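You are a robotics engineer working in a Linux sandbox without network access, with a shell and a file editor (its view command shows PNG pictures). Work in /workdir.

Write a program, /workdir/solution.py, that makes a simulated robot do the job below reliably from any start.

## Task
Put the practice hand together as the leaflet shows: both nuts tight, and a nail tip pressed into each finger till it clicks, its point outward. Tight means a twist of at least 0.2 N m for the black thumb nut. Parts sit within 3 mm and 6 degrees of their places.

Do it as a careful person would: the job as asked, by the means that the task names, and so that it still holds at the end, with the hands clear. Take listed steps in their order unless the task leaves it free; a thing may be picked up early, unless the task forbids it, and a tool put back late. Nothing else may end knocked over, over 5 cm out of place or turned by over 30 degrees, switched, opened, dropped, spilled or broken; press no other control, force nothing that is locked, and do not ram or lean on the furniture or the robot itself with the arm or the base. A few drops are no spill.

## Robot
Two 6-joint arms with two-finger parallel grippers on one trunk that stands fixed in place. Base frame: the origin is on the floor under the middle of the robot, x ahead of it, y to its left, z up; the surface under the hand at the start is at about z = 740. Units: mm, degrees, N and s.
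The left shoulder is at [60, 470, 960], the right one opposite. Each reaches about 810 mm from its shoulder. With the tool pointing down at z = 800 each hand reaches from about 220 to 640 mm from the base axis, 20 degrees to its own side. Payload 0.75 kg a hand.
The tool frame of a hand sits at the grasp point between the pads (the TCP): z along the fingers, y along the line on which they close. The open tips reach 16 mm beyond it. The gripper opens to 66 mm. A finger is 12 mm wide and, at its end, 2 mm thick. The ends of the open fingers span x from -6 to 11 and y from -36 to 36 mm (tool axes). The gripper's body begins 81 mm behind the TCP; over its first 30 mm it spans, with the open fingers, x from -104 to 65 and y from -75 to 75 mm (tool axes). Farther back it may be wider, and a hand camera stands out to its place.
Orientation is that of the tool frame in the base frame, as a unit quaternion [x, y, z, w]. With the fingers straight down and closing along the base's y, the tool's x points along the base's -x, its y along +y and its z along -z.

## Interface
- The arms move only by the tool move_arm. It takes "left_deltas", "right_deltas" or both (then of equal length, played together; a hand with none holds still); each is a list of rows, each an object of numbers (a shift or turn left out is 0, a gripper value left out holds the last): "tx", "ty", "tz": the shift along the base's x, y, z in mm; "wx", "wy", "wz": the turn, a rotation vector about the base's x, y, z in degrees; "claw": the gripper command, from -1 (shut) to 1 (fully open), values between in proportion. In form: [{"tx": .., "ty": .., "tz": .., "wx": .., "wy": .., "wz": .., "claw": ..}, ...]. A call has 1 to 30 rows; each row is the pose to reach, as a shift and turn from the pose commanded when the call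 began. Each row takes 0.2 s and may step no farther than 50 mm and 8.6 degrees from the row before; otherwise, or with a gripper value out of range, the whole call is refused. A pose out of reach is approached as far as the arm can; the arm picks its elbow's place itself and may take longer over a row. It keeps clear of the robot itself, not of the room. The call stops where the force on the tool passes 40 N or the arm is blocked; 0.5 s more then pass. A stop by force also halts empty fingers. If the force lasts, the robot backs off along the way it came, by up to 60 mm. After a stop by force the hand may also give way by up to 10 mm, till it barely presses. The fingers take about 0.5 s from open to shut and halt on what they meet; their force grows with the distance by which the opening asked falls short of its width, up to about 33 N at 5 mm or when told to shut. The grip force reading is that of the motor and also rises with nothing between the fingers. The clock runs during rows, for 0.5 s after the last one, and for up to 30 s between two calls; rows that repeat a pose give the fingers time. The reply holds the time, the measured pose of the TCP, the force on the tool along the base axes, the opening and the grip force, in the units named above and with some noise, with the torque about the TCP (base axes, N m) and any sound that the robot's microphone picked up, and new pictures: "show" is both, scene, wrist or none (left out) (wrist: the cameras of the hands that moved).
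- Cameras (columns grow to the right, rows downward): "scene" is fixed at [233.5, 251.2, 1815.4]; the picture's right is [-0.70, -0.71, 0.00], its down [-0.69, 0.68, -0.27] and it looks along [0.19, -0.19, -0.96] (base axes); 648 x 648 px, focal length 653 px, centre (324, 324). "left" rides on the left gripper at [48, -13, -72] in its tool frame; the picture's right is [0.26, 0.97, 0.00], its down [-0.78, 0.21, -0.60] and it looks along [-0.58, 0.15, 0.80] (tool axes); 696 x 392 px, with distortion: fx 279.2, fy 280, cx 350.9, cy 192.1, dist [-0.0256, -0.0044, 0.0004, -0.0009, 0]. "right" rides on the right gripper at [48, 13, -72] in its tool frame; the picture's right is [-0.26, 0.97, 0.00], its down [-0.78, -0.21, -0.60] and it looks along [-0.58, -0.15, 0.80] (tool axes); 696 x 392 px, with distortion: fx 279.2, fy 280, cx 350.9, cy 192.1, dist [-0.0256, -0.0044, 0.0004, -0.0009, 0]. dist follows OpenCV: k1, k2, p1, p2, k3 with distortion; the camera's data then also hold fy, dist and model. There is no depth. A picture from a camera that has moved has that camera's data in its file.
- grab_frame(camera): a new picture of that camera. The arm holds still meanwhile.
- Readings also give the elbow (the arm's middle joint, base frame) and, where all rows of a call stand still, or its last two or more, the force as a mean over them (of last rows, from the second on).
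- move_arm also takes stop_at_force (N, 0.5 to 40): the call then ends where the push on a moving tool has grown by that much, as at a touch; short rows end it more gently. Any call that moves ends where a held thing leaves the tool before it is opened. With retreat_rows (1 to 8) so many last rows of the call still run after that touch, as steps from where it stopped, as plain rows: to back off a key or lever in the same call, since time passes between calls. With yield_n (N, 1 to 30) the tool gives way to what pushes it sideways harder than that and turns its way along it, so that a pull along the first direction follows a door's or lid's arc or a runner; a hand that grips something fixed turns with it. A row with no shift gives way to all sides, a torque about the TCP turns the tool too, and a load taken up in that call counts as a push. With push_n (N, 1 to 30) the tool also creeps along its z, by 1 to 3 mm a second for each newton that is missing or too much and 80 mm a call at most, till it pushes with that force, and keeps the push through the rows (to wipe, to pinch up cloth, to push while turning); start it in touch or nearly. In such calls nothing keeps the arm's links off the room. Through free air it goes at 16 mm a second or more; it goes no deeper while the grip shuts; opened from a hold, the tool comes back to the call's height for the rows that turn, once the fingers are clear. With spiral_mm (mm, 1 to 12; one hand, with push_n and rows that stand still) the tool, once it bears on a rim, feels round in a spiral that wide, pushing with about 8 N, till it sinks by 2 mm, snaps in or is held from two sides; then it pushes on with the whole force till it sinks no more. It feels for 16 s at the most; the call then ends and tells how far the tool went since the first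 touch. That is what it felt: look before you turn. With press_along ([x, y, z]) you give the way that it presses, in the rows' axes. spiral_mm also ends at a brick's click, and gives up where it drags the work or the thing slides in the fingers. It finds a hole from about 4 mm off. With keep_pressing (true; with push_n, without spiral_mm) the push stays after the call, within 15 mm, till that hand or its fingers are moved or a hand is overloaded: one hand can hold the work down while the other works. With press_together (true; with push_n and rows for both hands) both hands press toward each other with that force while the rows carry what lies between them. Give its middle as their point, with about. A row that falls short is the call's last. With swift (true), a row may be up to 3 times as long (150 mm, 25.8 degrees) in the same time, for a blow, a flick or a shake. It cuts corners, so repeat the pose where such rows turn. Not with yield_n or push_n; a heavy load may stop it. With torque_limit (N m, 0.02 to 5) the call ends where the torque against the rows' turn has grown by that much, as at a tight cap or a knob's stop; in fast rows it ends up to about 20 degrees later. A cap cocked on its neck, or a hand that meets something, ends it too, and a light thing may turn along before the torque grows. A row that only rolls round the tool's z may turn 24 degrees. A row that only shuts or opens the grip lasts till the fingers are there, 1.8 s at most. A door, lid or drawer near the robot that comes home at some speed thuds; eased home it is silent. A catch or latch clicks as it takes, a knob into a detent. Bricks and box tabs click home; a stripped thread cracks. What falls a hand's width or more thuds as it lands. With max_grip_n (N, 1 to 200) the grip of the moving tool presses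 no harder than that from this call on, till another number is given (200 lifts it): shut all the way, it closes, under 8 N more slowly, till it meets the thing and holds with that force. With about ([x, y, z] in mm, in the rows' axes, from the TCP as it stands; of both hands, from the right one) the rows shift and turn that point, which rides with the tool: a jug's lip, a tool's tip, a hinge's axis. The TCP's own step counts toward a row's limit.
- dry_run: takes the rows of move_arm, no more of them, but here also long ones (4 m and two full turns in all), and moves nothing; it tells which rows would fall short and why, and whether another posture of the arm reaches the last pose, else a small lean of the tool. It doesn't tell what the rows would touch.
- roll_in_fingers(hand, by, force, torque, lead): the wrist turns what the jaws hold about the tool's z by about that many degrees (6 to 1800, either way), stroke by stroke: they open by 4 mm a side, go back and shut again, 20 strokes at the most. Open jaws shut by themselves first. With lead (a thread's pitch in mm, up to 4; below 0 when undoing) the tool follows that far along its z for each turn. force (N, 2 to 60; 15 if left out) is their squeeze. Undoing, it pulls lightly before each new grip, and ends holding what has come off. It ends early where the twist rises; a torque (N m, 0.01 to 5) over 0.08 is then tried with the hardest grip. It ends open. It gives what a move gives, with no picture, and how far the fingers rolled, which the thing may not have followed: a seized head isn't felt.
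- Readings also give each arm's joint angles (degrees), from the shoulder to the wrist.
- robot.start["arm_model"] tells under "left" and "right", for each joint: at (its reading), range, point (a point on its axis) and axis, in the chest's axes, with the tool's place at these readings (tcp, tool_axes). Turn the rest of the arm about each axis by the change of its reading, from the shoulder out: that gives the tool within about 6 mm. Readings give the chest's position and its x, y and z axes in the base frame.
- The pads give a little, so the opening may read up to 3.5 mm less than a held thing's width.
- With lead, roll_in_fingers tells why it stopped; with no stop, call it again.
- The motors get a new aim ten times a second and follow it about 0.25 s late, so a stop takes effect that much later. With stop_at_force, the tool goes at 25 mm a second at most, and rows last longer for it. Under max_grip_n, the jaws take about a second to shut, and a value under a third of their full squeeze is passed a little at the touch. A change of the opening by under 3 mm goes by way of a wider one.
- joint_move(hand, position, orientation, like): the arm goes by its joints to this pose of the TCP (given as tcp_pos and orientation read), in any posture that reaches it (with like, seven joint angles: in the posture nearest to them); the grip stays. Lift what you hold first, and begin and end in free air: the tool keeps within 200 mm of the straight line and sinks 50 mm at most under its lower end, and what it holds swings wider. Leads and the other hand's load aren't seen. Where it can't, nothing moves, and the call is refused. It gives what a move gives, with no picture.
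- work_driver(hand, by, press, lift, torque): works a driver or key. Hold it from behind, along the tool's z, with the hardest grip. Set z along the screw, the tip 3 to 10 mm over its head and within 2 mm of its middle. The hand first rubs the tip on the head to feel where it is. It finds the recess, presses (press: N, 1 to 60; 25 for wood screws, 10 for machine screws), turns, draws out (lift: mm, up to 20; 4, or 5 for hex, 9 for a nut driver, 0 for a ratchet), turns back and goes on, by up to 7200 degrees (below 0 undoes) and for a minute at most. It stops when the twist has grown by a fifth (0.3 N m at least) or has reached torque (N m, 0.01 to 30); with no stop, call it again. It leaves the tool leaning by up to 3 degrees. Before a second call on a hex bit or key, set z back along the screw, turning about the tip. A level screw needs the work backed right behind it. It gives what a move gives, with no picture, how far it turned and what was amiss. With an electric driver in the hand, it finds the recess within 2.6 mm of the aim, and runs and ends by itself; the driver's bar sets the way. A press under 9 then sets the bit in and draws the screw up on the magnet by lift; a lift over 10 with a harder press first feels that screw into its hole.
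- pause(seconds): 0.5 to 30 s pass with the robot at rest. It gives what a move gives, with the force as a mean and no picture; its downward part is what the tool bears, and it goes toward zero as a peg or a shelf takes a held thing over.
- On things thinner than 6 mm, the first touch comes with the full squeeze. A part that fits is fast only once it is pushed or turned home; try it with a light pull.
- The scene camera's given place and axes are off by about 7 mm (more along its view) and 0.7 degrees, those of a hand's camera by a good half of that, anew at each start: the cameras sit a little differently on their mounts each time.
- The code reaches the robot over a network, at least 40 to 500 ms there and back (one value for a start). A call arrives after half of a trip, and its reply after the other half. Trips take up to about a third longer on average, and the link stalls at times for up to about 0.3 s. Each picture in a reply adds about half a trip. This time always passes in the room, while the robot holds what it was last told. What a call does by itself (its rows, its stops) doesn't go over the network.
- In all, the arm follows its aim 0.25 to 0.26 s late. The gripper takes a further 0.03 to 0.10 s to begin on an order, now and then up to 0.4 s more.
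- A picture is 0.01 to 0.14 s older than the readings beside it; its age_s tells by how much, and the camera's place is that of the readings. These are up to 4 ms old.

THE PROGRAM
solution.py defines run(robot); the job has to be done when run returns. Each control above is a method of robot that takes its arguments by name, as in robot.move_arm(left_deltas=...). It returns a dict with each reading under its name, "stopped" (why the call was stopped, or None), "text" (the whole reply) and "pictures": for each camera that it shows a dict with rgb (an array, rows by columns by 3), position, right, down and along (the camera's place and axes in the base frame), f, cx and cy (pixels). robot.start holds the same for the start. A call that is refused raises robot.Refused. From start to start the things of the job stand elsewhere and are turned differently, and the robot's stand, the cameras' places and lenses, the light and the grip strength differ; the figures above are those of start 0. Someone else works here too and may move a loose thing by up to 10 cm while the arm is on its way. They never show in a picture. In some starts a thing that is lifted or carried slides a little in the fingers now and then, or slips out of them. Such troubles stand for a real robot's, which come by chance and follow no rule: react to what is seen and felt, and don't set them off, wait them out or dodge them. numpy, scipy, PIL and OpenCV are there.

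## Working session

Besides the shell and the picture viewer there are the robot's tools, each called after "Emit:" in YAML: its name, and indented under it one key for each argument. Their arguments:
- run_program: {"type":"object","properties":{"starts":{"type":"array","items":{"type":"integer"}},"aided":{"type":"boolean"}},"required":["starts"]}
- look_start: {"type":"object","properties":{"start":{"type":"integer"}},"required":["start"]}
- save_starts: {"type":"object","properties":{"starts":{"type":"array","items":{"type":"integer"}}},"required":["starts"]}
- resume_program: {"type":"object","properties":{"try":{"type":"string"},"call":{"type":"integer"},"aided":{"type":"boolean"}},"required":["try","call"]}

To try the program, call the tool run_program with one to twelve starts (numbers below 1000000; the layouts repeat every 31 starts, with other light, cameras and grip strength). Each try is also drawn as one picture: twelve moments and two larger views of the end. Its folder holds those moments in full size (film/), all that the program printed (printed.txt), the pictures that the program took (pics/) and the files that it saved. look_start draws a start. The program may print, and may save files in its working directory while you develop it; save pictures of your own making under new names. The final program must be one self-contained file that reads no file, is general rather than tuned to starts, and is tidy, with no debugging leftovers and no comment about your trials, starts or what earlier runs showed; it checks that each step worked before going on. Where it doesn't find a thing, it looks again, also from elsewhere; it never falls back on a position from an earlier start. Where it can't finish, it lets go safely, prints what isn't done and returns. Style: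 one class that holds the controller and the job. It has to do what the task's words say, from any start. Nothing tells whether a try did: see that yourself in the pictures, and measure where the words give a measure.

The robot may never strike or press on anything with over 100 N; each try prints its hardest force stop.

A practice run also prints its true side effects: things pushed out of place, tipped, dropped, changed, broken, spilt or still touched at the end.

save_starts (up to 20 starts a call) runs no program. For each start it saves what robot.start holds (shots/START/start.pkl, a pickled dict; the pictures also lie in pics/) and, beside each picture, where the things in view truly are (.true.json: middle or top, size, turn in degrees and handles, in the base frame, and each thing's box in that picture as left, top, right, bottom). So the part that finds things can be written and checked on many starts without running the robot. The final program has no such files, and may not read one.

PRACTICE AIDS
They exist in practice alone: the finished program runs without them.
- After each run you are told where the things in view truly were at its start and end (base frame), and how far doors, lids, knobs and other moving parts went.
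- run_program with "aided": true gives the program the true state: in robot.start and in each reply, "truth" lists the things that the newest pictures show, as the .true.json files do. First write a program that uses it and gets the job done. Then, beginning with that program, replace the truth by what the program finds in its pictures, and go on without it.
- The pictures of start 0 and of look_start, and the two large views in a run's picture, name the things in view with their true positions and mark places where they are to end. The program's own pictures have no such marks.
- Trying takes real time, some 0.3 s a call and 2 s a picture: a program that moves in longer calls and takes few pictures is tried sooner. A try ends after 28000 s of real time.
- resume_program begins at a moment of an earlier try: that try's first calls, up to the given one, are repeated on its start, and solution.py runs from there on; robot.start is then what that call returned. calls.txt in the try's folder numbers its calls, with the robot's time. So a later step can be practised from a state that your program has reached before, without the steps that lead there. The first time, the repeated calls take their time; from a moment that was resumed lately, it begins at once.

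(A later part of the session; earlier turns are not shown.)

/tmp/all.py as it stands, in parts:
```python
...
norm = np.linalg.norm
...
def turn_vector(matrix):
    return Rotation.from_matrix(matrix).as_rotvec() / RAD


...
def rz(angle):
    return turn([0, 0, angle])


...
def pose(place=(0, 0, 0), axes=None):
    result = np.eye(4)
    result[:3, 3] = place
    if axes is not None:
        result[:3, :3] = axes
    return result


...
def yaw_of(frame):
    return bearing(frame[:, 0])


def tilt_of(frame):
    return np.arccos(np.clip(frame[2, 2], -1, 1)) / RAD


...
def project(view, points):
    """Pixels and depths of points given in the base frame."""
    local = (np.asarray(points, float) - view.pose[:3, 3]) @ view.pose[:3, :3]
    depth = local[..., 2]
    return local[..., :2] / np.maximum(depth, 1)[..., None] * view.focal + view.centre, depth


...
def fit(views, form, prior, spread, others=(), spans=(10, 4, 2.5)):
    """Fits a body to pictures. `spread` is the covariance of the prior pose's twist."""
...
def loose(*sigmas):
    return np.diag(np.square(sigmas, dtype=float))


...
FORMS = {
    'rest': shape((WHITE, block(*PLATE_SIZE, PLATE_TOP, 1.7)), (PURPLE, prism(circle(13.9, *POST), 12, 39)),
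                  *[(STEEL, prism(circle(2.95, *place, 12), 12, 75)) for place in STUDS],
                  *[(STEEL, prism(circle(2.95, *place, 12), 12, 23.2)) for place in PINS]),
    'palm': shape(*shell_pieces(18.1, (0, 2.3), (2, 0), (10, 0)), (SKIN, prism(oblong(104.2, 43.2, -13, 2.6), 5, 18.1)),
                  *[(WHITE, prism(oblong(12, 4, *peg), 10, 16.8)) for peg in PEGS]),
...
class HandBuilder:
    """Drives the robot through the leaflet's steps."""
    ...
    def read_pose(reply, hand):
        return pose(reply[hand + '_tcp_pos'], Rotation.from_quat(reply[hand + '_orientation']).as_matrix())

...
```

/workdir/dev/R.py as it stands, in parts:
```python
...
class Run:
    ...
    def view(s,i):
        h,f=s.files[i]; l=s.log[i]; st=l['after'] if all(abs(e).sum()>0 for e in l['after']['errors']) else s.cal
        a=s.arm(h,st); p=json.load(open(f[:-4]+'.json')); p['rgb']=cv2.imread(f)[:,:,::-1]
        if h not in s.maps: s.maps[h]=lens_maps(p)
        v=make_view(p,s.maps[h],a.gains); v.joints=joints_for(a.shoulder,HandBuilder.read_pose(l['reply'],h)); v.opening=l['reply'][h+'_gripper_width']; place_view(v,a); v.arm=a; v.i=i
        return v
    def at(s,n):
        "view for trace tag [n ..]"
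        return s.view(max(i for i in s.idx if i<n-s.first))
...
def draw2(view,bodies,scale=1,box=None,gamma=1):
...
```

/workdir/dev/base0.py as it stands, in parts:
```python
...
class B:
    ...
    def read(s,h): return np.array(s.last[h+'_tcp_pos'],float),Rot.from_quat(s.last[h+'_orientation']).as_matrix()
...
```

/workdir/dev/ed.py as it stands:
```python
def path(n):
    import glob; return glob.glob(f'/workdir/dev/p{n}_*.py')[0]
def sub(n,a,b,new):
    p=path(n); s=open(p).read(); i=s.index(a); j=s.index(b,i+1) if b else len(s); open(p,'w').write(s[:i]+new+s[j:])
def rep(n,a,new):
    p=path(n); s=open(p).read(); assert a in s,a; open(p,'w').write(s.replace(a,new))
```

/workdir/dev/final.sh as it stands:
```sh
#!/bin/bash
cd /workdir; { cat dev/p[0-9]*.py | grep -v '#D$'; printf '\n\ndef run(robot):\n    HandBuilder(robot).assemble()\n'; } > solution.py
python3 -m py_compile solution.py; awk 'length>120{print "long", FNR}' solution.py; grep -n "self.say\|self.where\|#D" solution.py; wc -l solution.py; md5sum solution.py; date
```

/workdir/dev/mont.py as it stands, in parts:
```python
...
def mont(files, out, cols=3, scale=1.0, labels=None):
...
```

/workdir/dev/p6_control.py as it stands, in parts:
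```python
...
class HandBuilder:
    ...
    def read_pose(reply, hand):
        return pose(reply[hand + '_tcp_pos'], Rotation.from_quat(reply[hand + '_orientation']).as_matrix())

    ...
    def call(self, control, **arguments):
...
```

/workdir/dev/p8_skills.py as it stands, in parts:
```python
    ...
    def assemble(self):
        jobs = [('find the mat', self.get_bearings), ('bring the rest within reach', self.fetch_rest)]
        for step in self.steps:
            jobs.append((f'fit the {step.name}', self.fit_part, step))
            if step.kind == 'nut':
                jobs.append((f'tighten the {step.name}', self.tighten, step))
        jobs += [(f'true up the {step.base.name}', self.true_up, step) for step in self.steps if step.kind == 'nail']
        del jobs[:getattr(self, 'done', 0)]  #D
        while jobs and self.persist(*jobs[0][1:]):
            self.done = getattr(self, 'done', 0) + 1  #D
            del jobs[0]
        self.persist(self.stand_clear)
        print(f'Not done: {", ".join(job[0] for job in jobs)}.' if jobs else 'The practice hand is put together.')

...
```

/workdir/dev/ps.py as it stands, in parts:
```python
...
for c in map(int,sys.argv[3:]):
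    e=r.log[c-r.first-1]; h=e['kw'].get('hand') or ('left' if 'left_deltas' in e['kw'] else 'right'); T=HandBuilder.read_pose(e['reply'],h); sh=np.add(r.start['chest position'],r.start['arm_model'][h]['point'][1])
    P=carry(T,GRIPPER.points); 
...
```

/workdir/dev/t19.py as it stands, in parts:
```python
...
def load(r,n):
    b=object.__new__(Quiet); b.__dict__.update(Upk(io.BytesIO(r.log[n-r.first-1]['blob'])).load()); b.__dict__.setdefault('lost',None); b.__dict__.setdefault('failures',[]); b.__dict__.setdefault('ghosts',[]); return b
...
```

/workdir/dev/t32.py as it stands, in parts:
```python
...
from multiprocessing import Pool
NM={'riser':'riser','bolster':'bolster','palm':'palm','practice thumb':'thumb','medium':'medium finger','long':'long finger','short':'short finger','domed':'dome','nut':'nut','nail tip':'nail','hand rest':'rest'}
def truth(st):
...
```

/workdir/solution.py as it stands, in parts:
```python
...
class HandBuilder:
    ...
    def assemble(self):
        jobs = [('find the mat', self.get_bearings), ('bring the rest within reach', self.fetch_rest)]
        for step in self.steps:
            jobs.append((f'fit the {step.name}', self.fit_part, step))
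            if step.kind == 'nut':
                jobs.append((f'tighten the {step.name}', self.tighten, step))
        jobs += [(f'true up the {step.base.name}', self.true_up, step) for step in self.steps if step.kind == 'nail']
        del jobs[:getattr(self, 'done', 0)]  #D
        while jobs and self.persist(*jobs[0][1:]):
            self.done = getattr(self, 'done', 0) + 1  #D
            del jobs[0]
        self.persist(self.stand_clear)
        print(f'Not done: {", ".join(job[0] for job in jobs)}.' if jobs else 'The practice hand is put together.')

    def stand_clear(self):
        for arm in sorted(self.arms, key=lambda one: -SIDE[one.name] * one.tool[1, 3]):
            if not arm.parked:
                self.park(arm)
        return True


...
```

View /workdir/v/a.png

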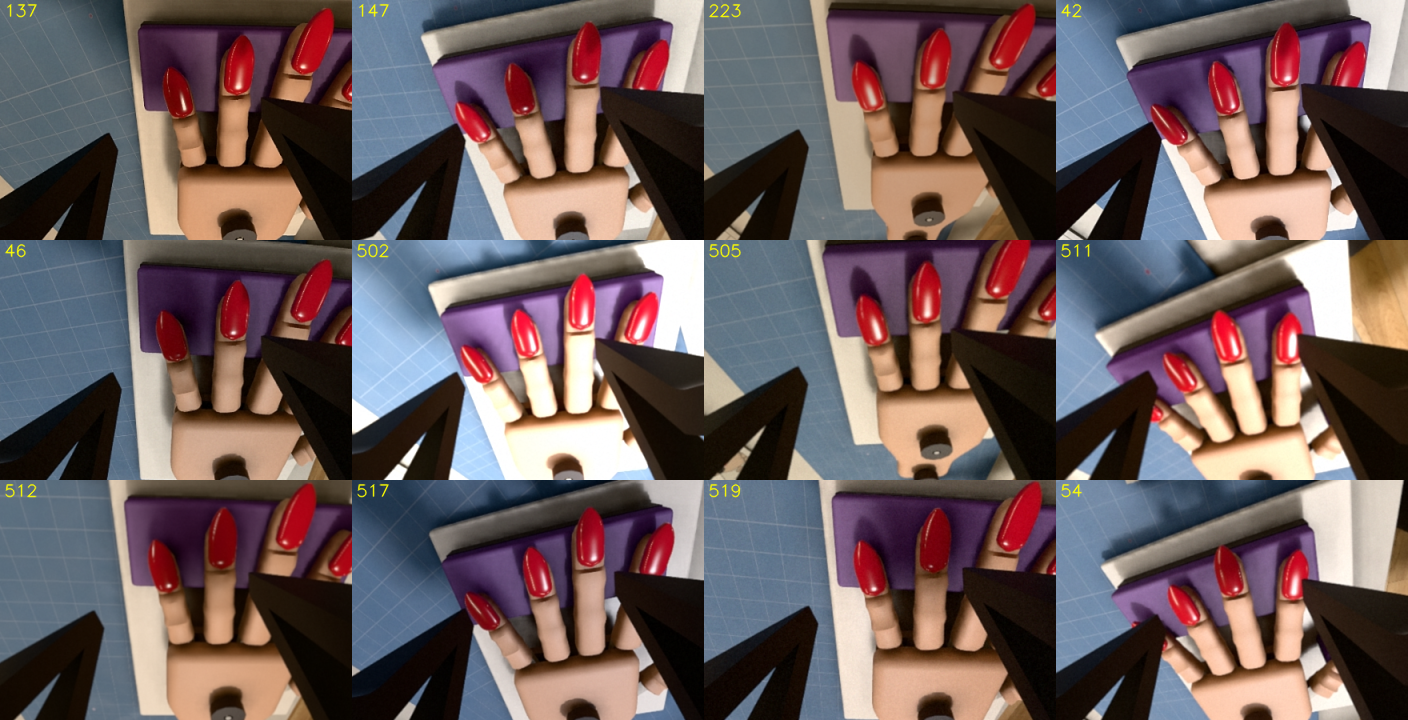

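```bash
cd /workdir/dev; cat > t66.py <<'EOF'
from R import *
import re
ims=[]
for n,st,name in ((45,502,'thumb'),(45,137,'little finger'),(43,480,'little finger'),(45,42,'thumb'),(45,42,'little finger')):
    r=Run(n,st); L=open(r.dir+'/trace.txt').read().split('\n')
    k=[int(l[1:].split()[0]) for l in L if 'askew '+name in l][-1]; v=r.at(k); th=r.log[v.i]['after']['things']
    t=next(t for t in th if t[3]=='nail of the '+name); others=[(FORMS[o[0]],o[1]) for o in th if o is not t]
    vs=[r.view(i) for i in r.idx[-8:]]
    f=fit(vs,FORMS['nail'],t[1],loose(2,2,2,10,10,5),others,(6,3,2,2))
    print(st,name,round(f.score,2),f.count,f.pose[:3,3].round(1),turn_vector(rz(-yaw_of(f.pose))@f.pose[:3,:3]).round(1),np.sqrt(np.diag(f.spread)).round(1))
    j=max(i for i,l in enumerate(L) if 'MOVE nail of the '+name in l); j2=next(i for i in range(j,len(L)) if 'seated' in L[i])
    for l in L[j2-5:j2+1]: print('   ',l[:130])
    q=project(v,t[1][None,:3,3])[0][0].astype(int); ims.append(draw2(v,[],3,(q[0]-60,q[1]-65,120,120)))
mont(ims,'/workdir/v/a.png',5,1,[502,137,480,42,42])
EOF
python3 t66.py
```

```text
502 thumb 0.88 78 [350.   82.5 797.5] [ 1.2  1.6 -0. ] [0.3 1.1 1.1 1.7 2.3 2.6]
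    [805 1434] press 3 [-0. -0. -0.] -> [0.05 -2.06 3.07] [-3.4 -10.6 3.7] 12.5
    [806 1436] press 7 [0.05 -2.06 3.07] -> [0.32 -1.05 2.72] [-2.9 -7.1 8.6] 12.5
    [807 1437] press 12 [0.32 -1.05 2.72] -> [0.61 -1. 1.17] [-0.9 -4. 11.8] 12.5
    [808 1437] TEXT heard: snap
    [808 1438] press 16 [0.61 -1. 1.17] -> [0.74 -1.01 0.97] [-0.9 -6. 14.5] 12.5
    [808 1438] seated [0.74 -1.01 0.97]
137 little finger 0.79 621 [394.  -36.5 798. ] [-4.7 -4.1 -0.2] [0.1 0.1 0.1 0.5 0.7 0.4]
    [838 1572] press 7 [-0.63 -0.35 4.03] -> [-0.8 -0.52 2.95] [0.9 -0.5 6.9] 12.8
    [839 1573] press 12 [-0.82 -0.97 2.95] -> [-0.38 -0.38 2.56] [-4. -4.3 11.8] 12.8
    [840 1575] press 16 [-0.39 -0.83 2.56] -> [0.33 0.17 2.31] [0.5 1.4 14.7] 12.8
    [841 1575] TEXT heard: snap
    [841 1576] press 20 [0.32 -0.28 2.31] -> [-0.3 0.47 -1.26] [-2.5 -1.3 13.6] 12.8
    [841 1576] seated [-0.3 0.47 -1.26]
480 little finger 0.94 336 [465.7 -61.1 797.7] [-5.5 -4.9 -0.2] [0.1 0.1 0.2 0.7 1.1 0.5]
    [900 1760] approach [4.9 0.1 -7.2] [1.6 -0. -2.] [0.2 -0. -1.2] [0.1 -0. -0.8] [0.2 -0.1 -0.]
    [901 1762] enter [0.68 0.63 6.67] [-9.9 -9.3 1.9]
    [902 1763] press 3 [0. -0. 0.] -> [-0.22 0.11 3.97] [9.8 9. 7.] 12.7
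    [903 1763] TEXT heard: snap
    [903 1764] press 7 [-0.22 0.11 3.97] -> [0.01 0.15 1.97] [3.7 4.5 6.7] 12.7
    [903 1764] seated [0.01 0.15 1.97]
42 thumb 0.94 172 [335.4  71.  797.4] [ 1.1 -2.5  0. ] [0.1 0.1 0.2 1.1 1.2 0.6]
    [648 1273] press 3 [-0. -0. -0.] -> [-0.04 -0.13 5.65] [-3.9 -5.8 3.4] 12.8
    [649 1274] press 7 [-0.04 -0.13 5.65] -> [-0.17 -0.41 4.43] [0.3 -0.7 5.9] 12.8
    [650 1276] press 12 [-0.17 -0.41 4.43] -> [-0.5 -0.62 3.34] [0.5 2.1 7.9] 12.8
    [651 1276] TEXT heard: snap
    [651 1277] press 16 [-0.5 -0.62 3.34] -> [-1.04 -0.65 0.57] [1.8 1.6 9.5] 12.8
    [651 1277] seated [-1.04 -0.65 0.57]
42 little finger 0.77 574 [447.3 -24.9 797.1] [-9.5 -2.1 -0.2] [0.1 0.1 0.1 0.6 0.6 0.4]
    [747 1427] press 3 [0. -0. 0.] -> [-0.06 -0.48 4.04] [-1.1 -0.9 3.6] 12.8
    [748 1428] press 7 [-0.06 -0.48 4.04] -> [-0.13 -0.56 3.62] [-5.5 -6.1 6.3] 12.8
    [749 1430] press 12 [-0.13 -0.56 3.62] -> [-0.24 -0.57 2.54] [-2.2 -2. 8.5] 12.8
    [750 1430] TEXT heard: snap
    [750 1431] press 16 [-0.24 -0.57 2.54] -> [-0.68 -1.18 0.22] [2.6 3.7 7.8] 12.8
    [750 1431] seated [-0.68 -1.18 0.22]
```

View /workdir/v/a.png

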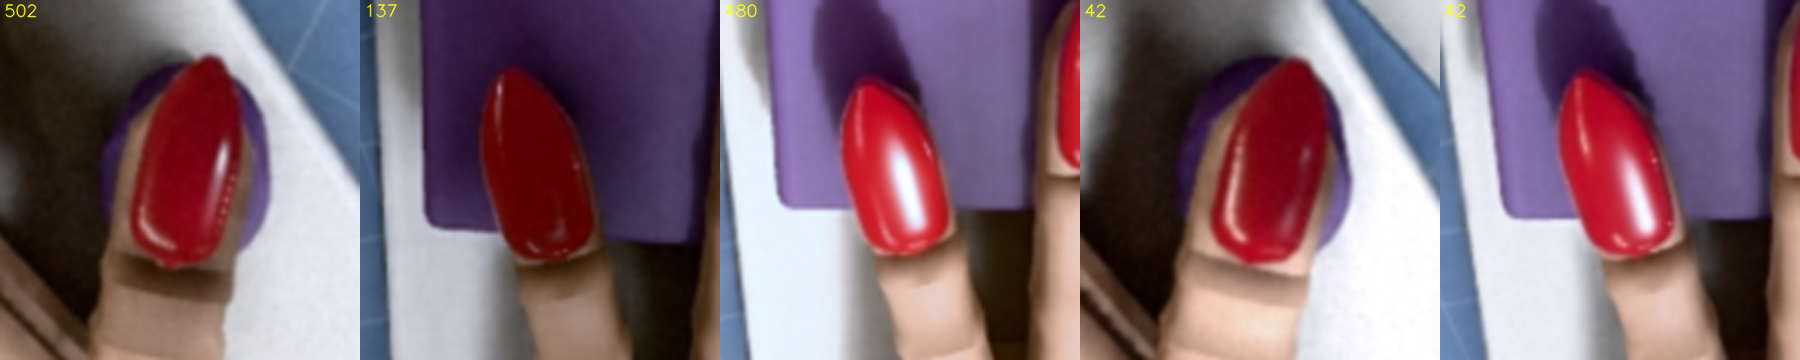

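```bash
cd /workdir/dev; cat > t67.py <<'EOF'
import glob,pickle,numpy as np,re
from R import *
out=[]
for f in sorted(glob.glob('/workdir/runs/0[23]*_start*/log.pkl')):
    tr=open(f.replace('log.pkl','trace.txt')).read()
    if 'heard: snap' not in tr: continue
    try: d=pickle.load(open(f,'rb'))
    except Exception as e: continue
    log=d['log']
    if not any(l['reply'].get('truth') for l in log[-30:]): continue
    snaps=[i for i,l in enumerate(log) if 'heard: snap' in l['reply']['text']]
    for i in snaps:
        h='left' if 'left_deltas' in log[i]['kw'] else 'right'; p=np.array(log[i]['reply'][h+'_tcp_pos']); seq=[]
        for l in log[i+1:]:
            if l['pics'] and l['reply'].get('truth'):
                T=[t for t in l['reply']['truth'] if 'nail tip' in t['name'] and t['centre'][2]>793 and norm((np.array(t['centre'])-p)[:2])<(25 if not seq else 8)]
                if T: t=min(T,key=lambda t:norm((np.array(t['centre'])-p)[:2])); seq.append((t['centre'][2],t.get('tilt'))); p=np.array(t['centre'])
        if seq: out.append((seq[0],seq[-1],f.split('/')[-2]))
from collections import Counter
print(len(out)); print(sorted(Counter((round(o[1][0]),round(o[1][1] or 0)) for o in out).items()))
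print(sorted(out,key=lambda o:-(o[1][1] or 0))[:10])
EOF
python3 t67.py
```

```text
69
[((796, 0), 11), ((796, 1), 20), ((796, 2), 12), ((796, 3), 4), ((796, 4), 1), ((796, 5), 1), ((797, 1), 3), ((797, 2), 5), ((797, 3), 1), ((797, 4), 3), ((797, 6), 1), ((797, 7), 1), ((798, 0), 2), ((798, 2), 2), ((798, 3), 1), ((798, 5), 1)]
[((797.0, 7), (797.0, 7), '034_start236'), ((797.0, 2), (797.0, 6), '034_start224'), ((798.0, 5), (798.0, 5), '032_start137'), ((796.0, 5), (796.0, 5), '035_start239'), ((797.0, 4), (797.0, 4), '032_start125'), ((796.0, 5), (796.0, 4), '032_start129'), ((797.0, 5), (797.0, 4), '034_start220'), ((797.0, 5), (797.0, 4), '034_start233'), ((798.0, 5), (798.0, 3), '032_start122'), ((796.0, 3), (796.0, 3), '032_start132')]
```

```bash
cd /workdir/dev; cat > t68.py <<'EOF'
import glob,pickle,numpy as np,re
from R import *
first=True
for f in sorted(glob.glob('/workdir/runs/03[2-5]_start*/log.pkl')):
    tr=open(f.replace('log.pkl','trace.txt')).read()
    if 'heard: snap' not in tr: continue
    log=pickle.load(open(f,'rb'))['log']
    if not any(l['reply'].get('truth') for l in log[-30:]): continue
    for i in [i for i,l in enumerate(log) if 'heard: snap' in l['reply']['text']]:
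        h='left' if 'left_deltas' in log[i]['kw'] else 'right'; p=np.array(log[i]['reply'][h+'_tcp_pos']); seq=[]; n=0
        for k in range(i-2,len(log)):
            l=log[k]; A=l['reply'].get('truth') or []
            T=[t for t in A if 'nail tip' in t['name'] and t['centre'][2]>793 and norm((np.array(t['centre'])-p)[:2])<(25 if not seq else 8)]
            if T:
                t=min(T,key=lambda t:norm((np.array(t['centre'])-p)[:2])); p=np.array(t['centre'])
                if first: print(t); first=False
                F=min([t for t in A if 'practice' in t['name']] or [{'centre':p}],key=lambda t:norm((np.array(t['centre'])-p)[:2]))
                e=(round(t['centre'][2]),t.get('tilt'),F.get('tilt'))
                if not seq or seq[-1][1]!=e: seq.append((k-i,e))
        if seq and max(e[1] or 0 for k,e in seq if k>3 or (k,e)==seq[-1])>=4:
            R=HandBuilder.read_pose(log[i]['reply'],h)
            print(f.split('/')[-2][1:].replace('_start',':'),i+1,'w',log[i]['reply'][h+'_gripper_width'],'tooltilt',round(tilt_of(R)),' '.join(f'{k}:{e[0]%100},{e[1]},{e[2]}' for k,e in seq))
EOF
python3 t68.py | cut -c1-330
```

```text
{'name': 'red nail tip', 'centre': [410.0, -27.0, 800.0], 'size': [14.0, 29.0, 10.0], 'yaw': -23.0, 'tilt': 1, 'foot_top_z': [795.0, 806.0]}
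32:122 948 w 12.8 tooltilt 171 -2:99,4,2 -1:98,4,2 0:97,4,1 1:98,4,1 2:98,5,0 14:98,4,0 35:98,3,0
32:125 690 w 12.5 tooltilt 170 -2:99,5,1 -1:98,5,1 0:97,5,2 1:98,5,2 2:98,5,0 18:98,4,0 43:98,3,0 74:98,2,0
32:125 714 w 12.5 tooltilt 179 -2:1,6,0 -1:99,5,1 0:96,5,1 1:96,5,0 20:96,4,0 38:96,3,0 56:96,2,0 81:96,1,0
32:129 721 w 12.5 tooltilt 178 -2:1,7,2 -1:0,7,1 0:96,7,0 2:96,5,0 12:96,4,0 22:96,3,0
32:132 752 w 12.7 tooltilt 168 -2:0,6,2 -1:98,6,0 0:96,6,0 2:96,4,0
32:137 625 w 12.8 tooltilt 173 -2:1,4,0 0:98,5,0 100:98,4,0
32:178 634 w 12.5 tooltilt 179 15:18,3,0 16:11,3,0 17:7,3,0 18:5,3,0 19:4,3,0 20:3,3,0 22:2,4,0 23:1,4,0 24:1,3,1 26:1,3,0 27:1,4,1 28:98,4,1 31:98,4,0 39:97,5,0 40:97,10,1 41:97,9,0 42:97,4,0 70:97,3,0 134:97,2,0 177:97,1,0 274:97,0,0 345:98,0,0 351:97,0,0 355:98,0,0
34:220 710 w 12.9 tooltilt 178 -2:98,13,1 -1:96,11,0 0:96,8,0 2:97,5,0 24:97,4,0 127:97,4,1 128:97,4,0
34:224 663 w 12.8 tooltilt 177 -2:1,2,0 -1:0,2,1 0:97,2,1 2:97,2,0 67:99,3,1 69:97,2,0 79:97,6,0
34:224 711 w 12.5 tooltilt 177 -2:1,5,2 -1:0,5,1 0:97,5,1 1:96,5,0 19:96,4,0 52:97,2,1 55:96,3,0
34:228 694 w 12.7 tooltilt 168 -2:0,2,1 -1:98,9,2 0:96,9,1 2:97,6,0 24:97,5,0 68:97,4,0 99:97,3,0
34:233 837 w 12.7 tooltilt 177 -2:1,4,1 -1:99,4,0 0:97,4,1 2:97,5,0 20:97,4,0
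34:236 916 w 4.6 tooltilt 164 -2:97,12,1 -1:96,12,1 0:96,11,2 1:96,9,0 2:97,7,0
35:239 1822 w 13.0 tooltilt 175 -2:1,6,1 -1:99,6,1 0:96,6,0 1:96,6,1 2:96,5,0
35:242 1057 w 12.4 tooltilt 155 -2:98,9,2 0:97,9,2 1:99,9,1 2:98,5,0 15:98,4,0 24:98,3,0 73:98,2,0
```

```bash
cd /workdir/dev; sed -n 37,66p p6_control.py; python3 - <<'EOF'
from ed import *
rep(8,"""        del jobs[:getattr(self, 'done', 0)]  #D
""","""        jobs.append(('let the nails settle', self.let_settle))
        del jobs[:getattr(self, 'done', 0)]  #D
""")
rep(8,"""    def stand_clear(self):
""","""    def let_settle(self):
        \"\"\"Gives nails that have clicked in a little askew the time to sink level in their sockets.\"\"\"
        self.stand_clear()
        for _ in range(4):
            self.call('pause', seconds=30)
        return True

    def stand_clear(self):
""")
EOF
bash final.sh; python3 lint.py | head -3; cp ../solution.py /tmp/final_1150.py; cd ..; grep -nEi "open\(|pickle|truth|#D|say\(|trial[s ]|start [0-9]|debug|runs?\b" solution.py | cut -c1-150; head -22 solution.py; tail -8 solution.py; awk 'length>120' solution.py | wc -l
```

```text
    def note(self, reply):
        self.reply = reply
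        for arm in self.arms:
            arm.read = self.read_pose(reply, arm.name)
            joints = np.delete(reply[arm.name + '_joint angles'], 2)
            joints[[0, 3, 5]] *= -SIDE[arm.name]
            arm.joints = best_joints(arm.shoulder, arm.read, joints)
            arm.tool = true_tool(arm.shoulder, arm.errors, arm.joints)
            arm.width = reply[arm.name + '_gripper_width']
            arm.force = np.array(reply[arm.name + '_force'])  #D
            if arm.held:
                arm.held.pose = arm.tool @ arm.held.local

    def call(self, control, **arguments):
        self.note(getattr(self.robot, control)(**arguments))
        text = self.reply['text']
        self.clicked = (self.clicked or 'snap' in text or 'click' in text) and 'pop' not in text
        stopped, short = self.reply['stopped'] or '', 'out of reach' in text
        if short and any(arm.aim is not None and norm(twist_between(arm.aim, arm.read)) > 30 for arm in self.arms):
            stopped = stopped or 'an arm fell short of its pose'
        if stopped or short:
            self.forget_aims()
        for arm in self.arms:
            if arm.held and ('left the tool' in stopped or arm.width < arm.held.width / 2):
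                thing, arm.held = arm.held, None
                self.lose(thing, 'slipped out of the jaws')
        if stopped and 'torque grew' not in stopped:
            raise RuntimeError(stopped)

    def forget_aims(self):
2340 solution.py
2225d6f9b793e00f075b9e0aef2bcafa  solution.py
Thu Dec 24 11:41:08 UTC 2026
unused top ['run']
['HandBuilder'] unused methods ['__init__']
attr stored only set()
1601:            trial = self.match(views, match.kind, [(guess @ inverse(middle), loose(6, 6, 6, 12, 12, 12))])
2339:def run(robot):
"""Assembles the practice hand with two arms, guided by the hand cameras.

Units are mm, degrees, N and s. A pose is a 4 x 4 matrix. A twist is a shift
followed by a rotation vector, both in base axes and about the pose's origin.
"""
from contextlib import suppress
from functools import lru_cache
from types import SimpleNamespace as Record

import cv2
import numpy as np
from scipy.optimize import linprog
from scipy.spatial import ConvexHull
from scipy.spatial.transform import Rotation

cv2.setNumThreads(1)

# ---------------------------------------------------------------- poses

RAD = np.pi / 180
UP = np.array([0.0, 0.0, 1.0])
DOWN = np.diag([-1.0, 1.0, -1.0])
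        for arm in sorted(self.arms, key=lambda one: -SIDE[one.name] * one.tool[1, 3]):
            if not arm.parked:
                self.park(arm)
        return True


def run(robot):
    HandBuilder(robot).assemble()
0
```

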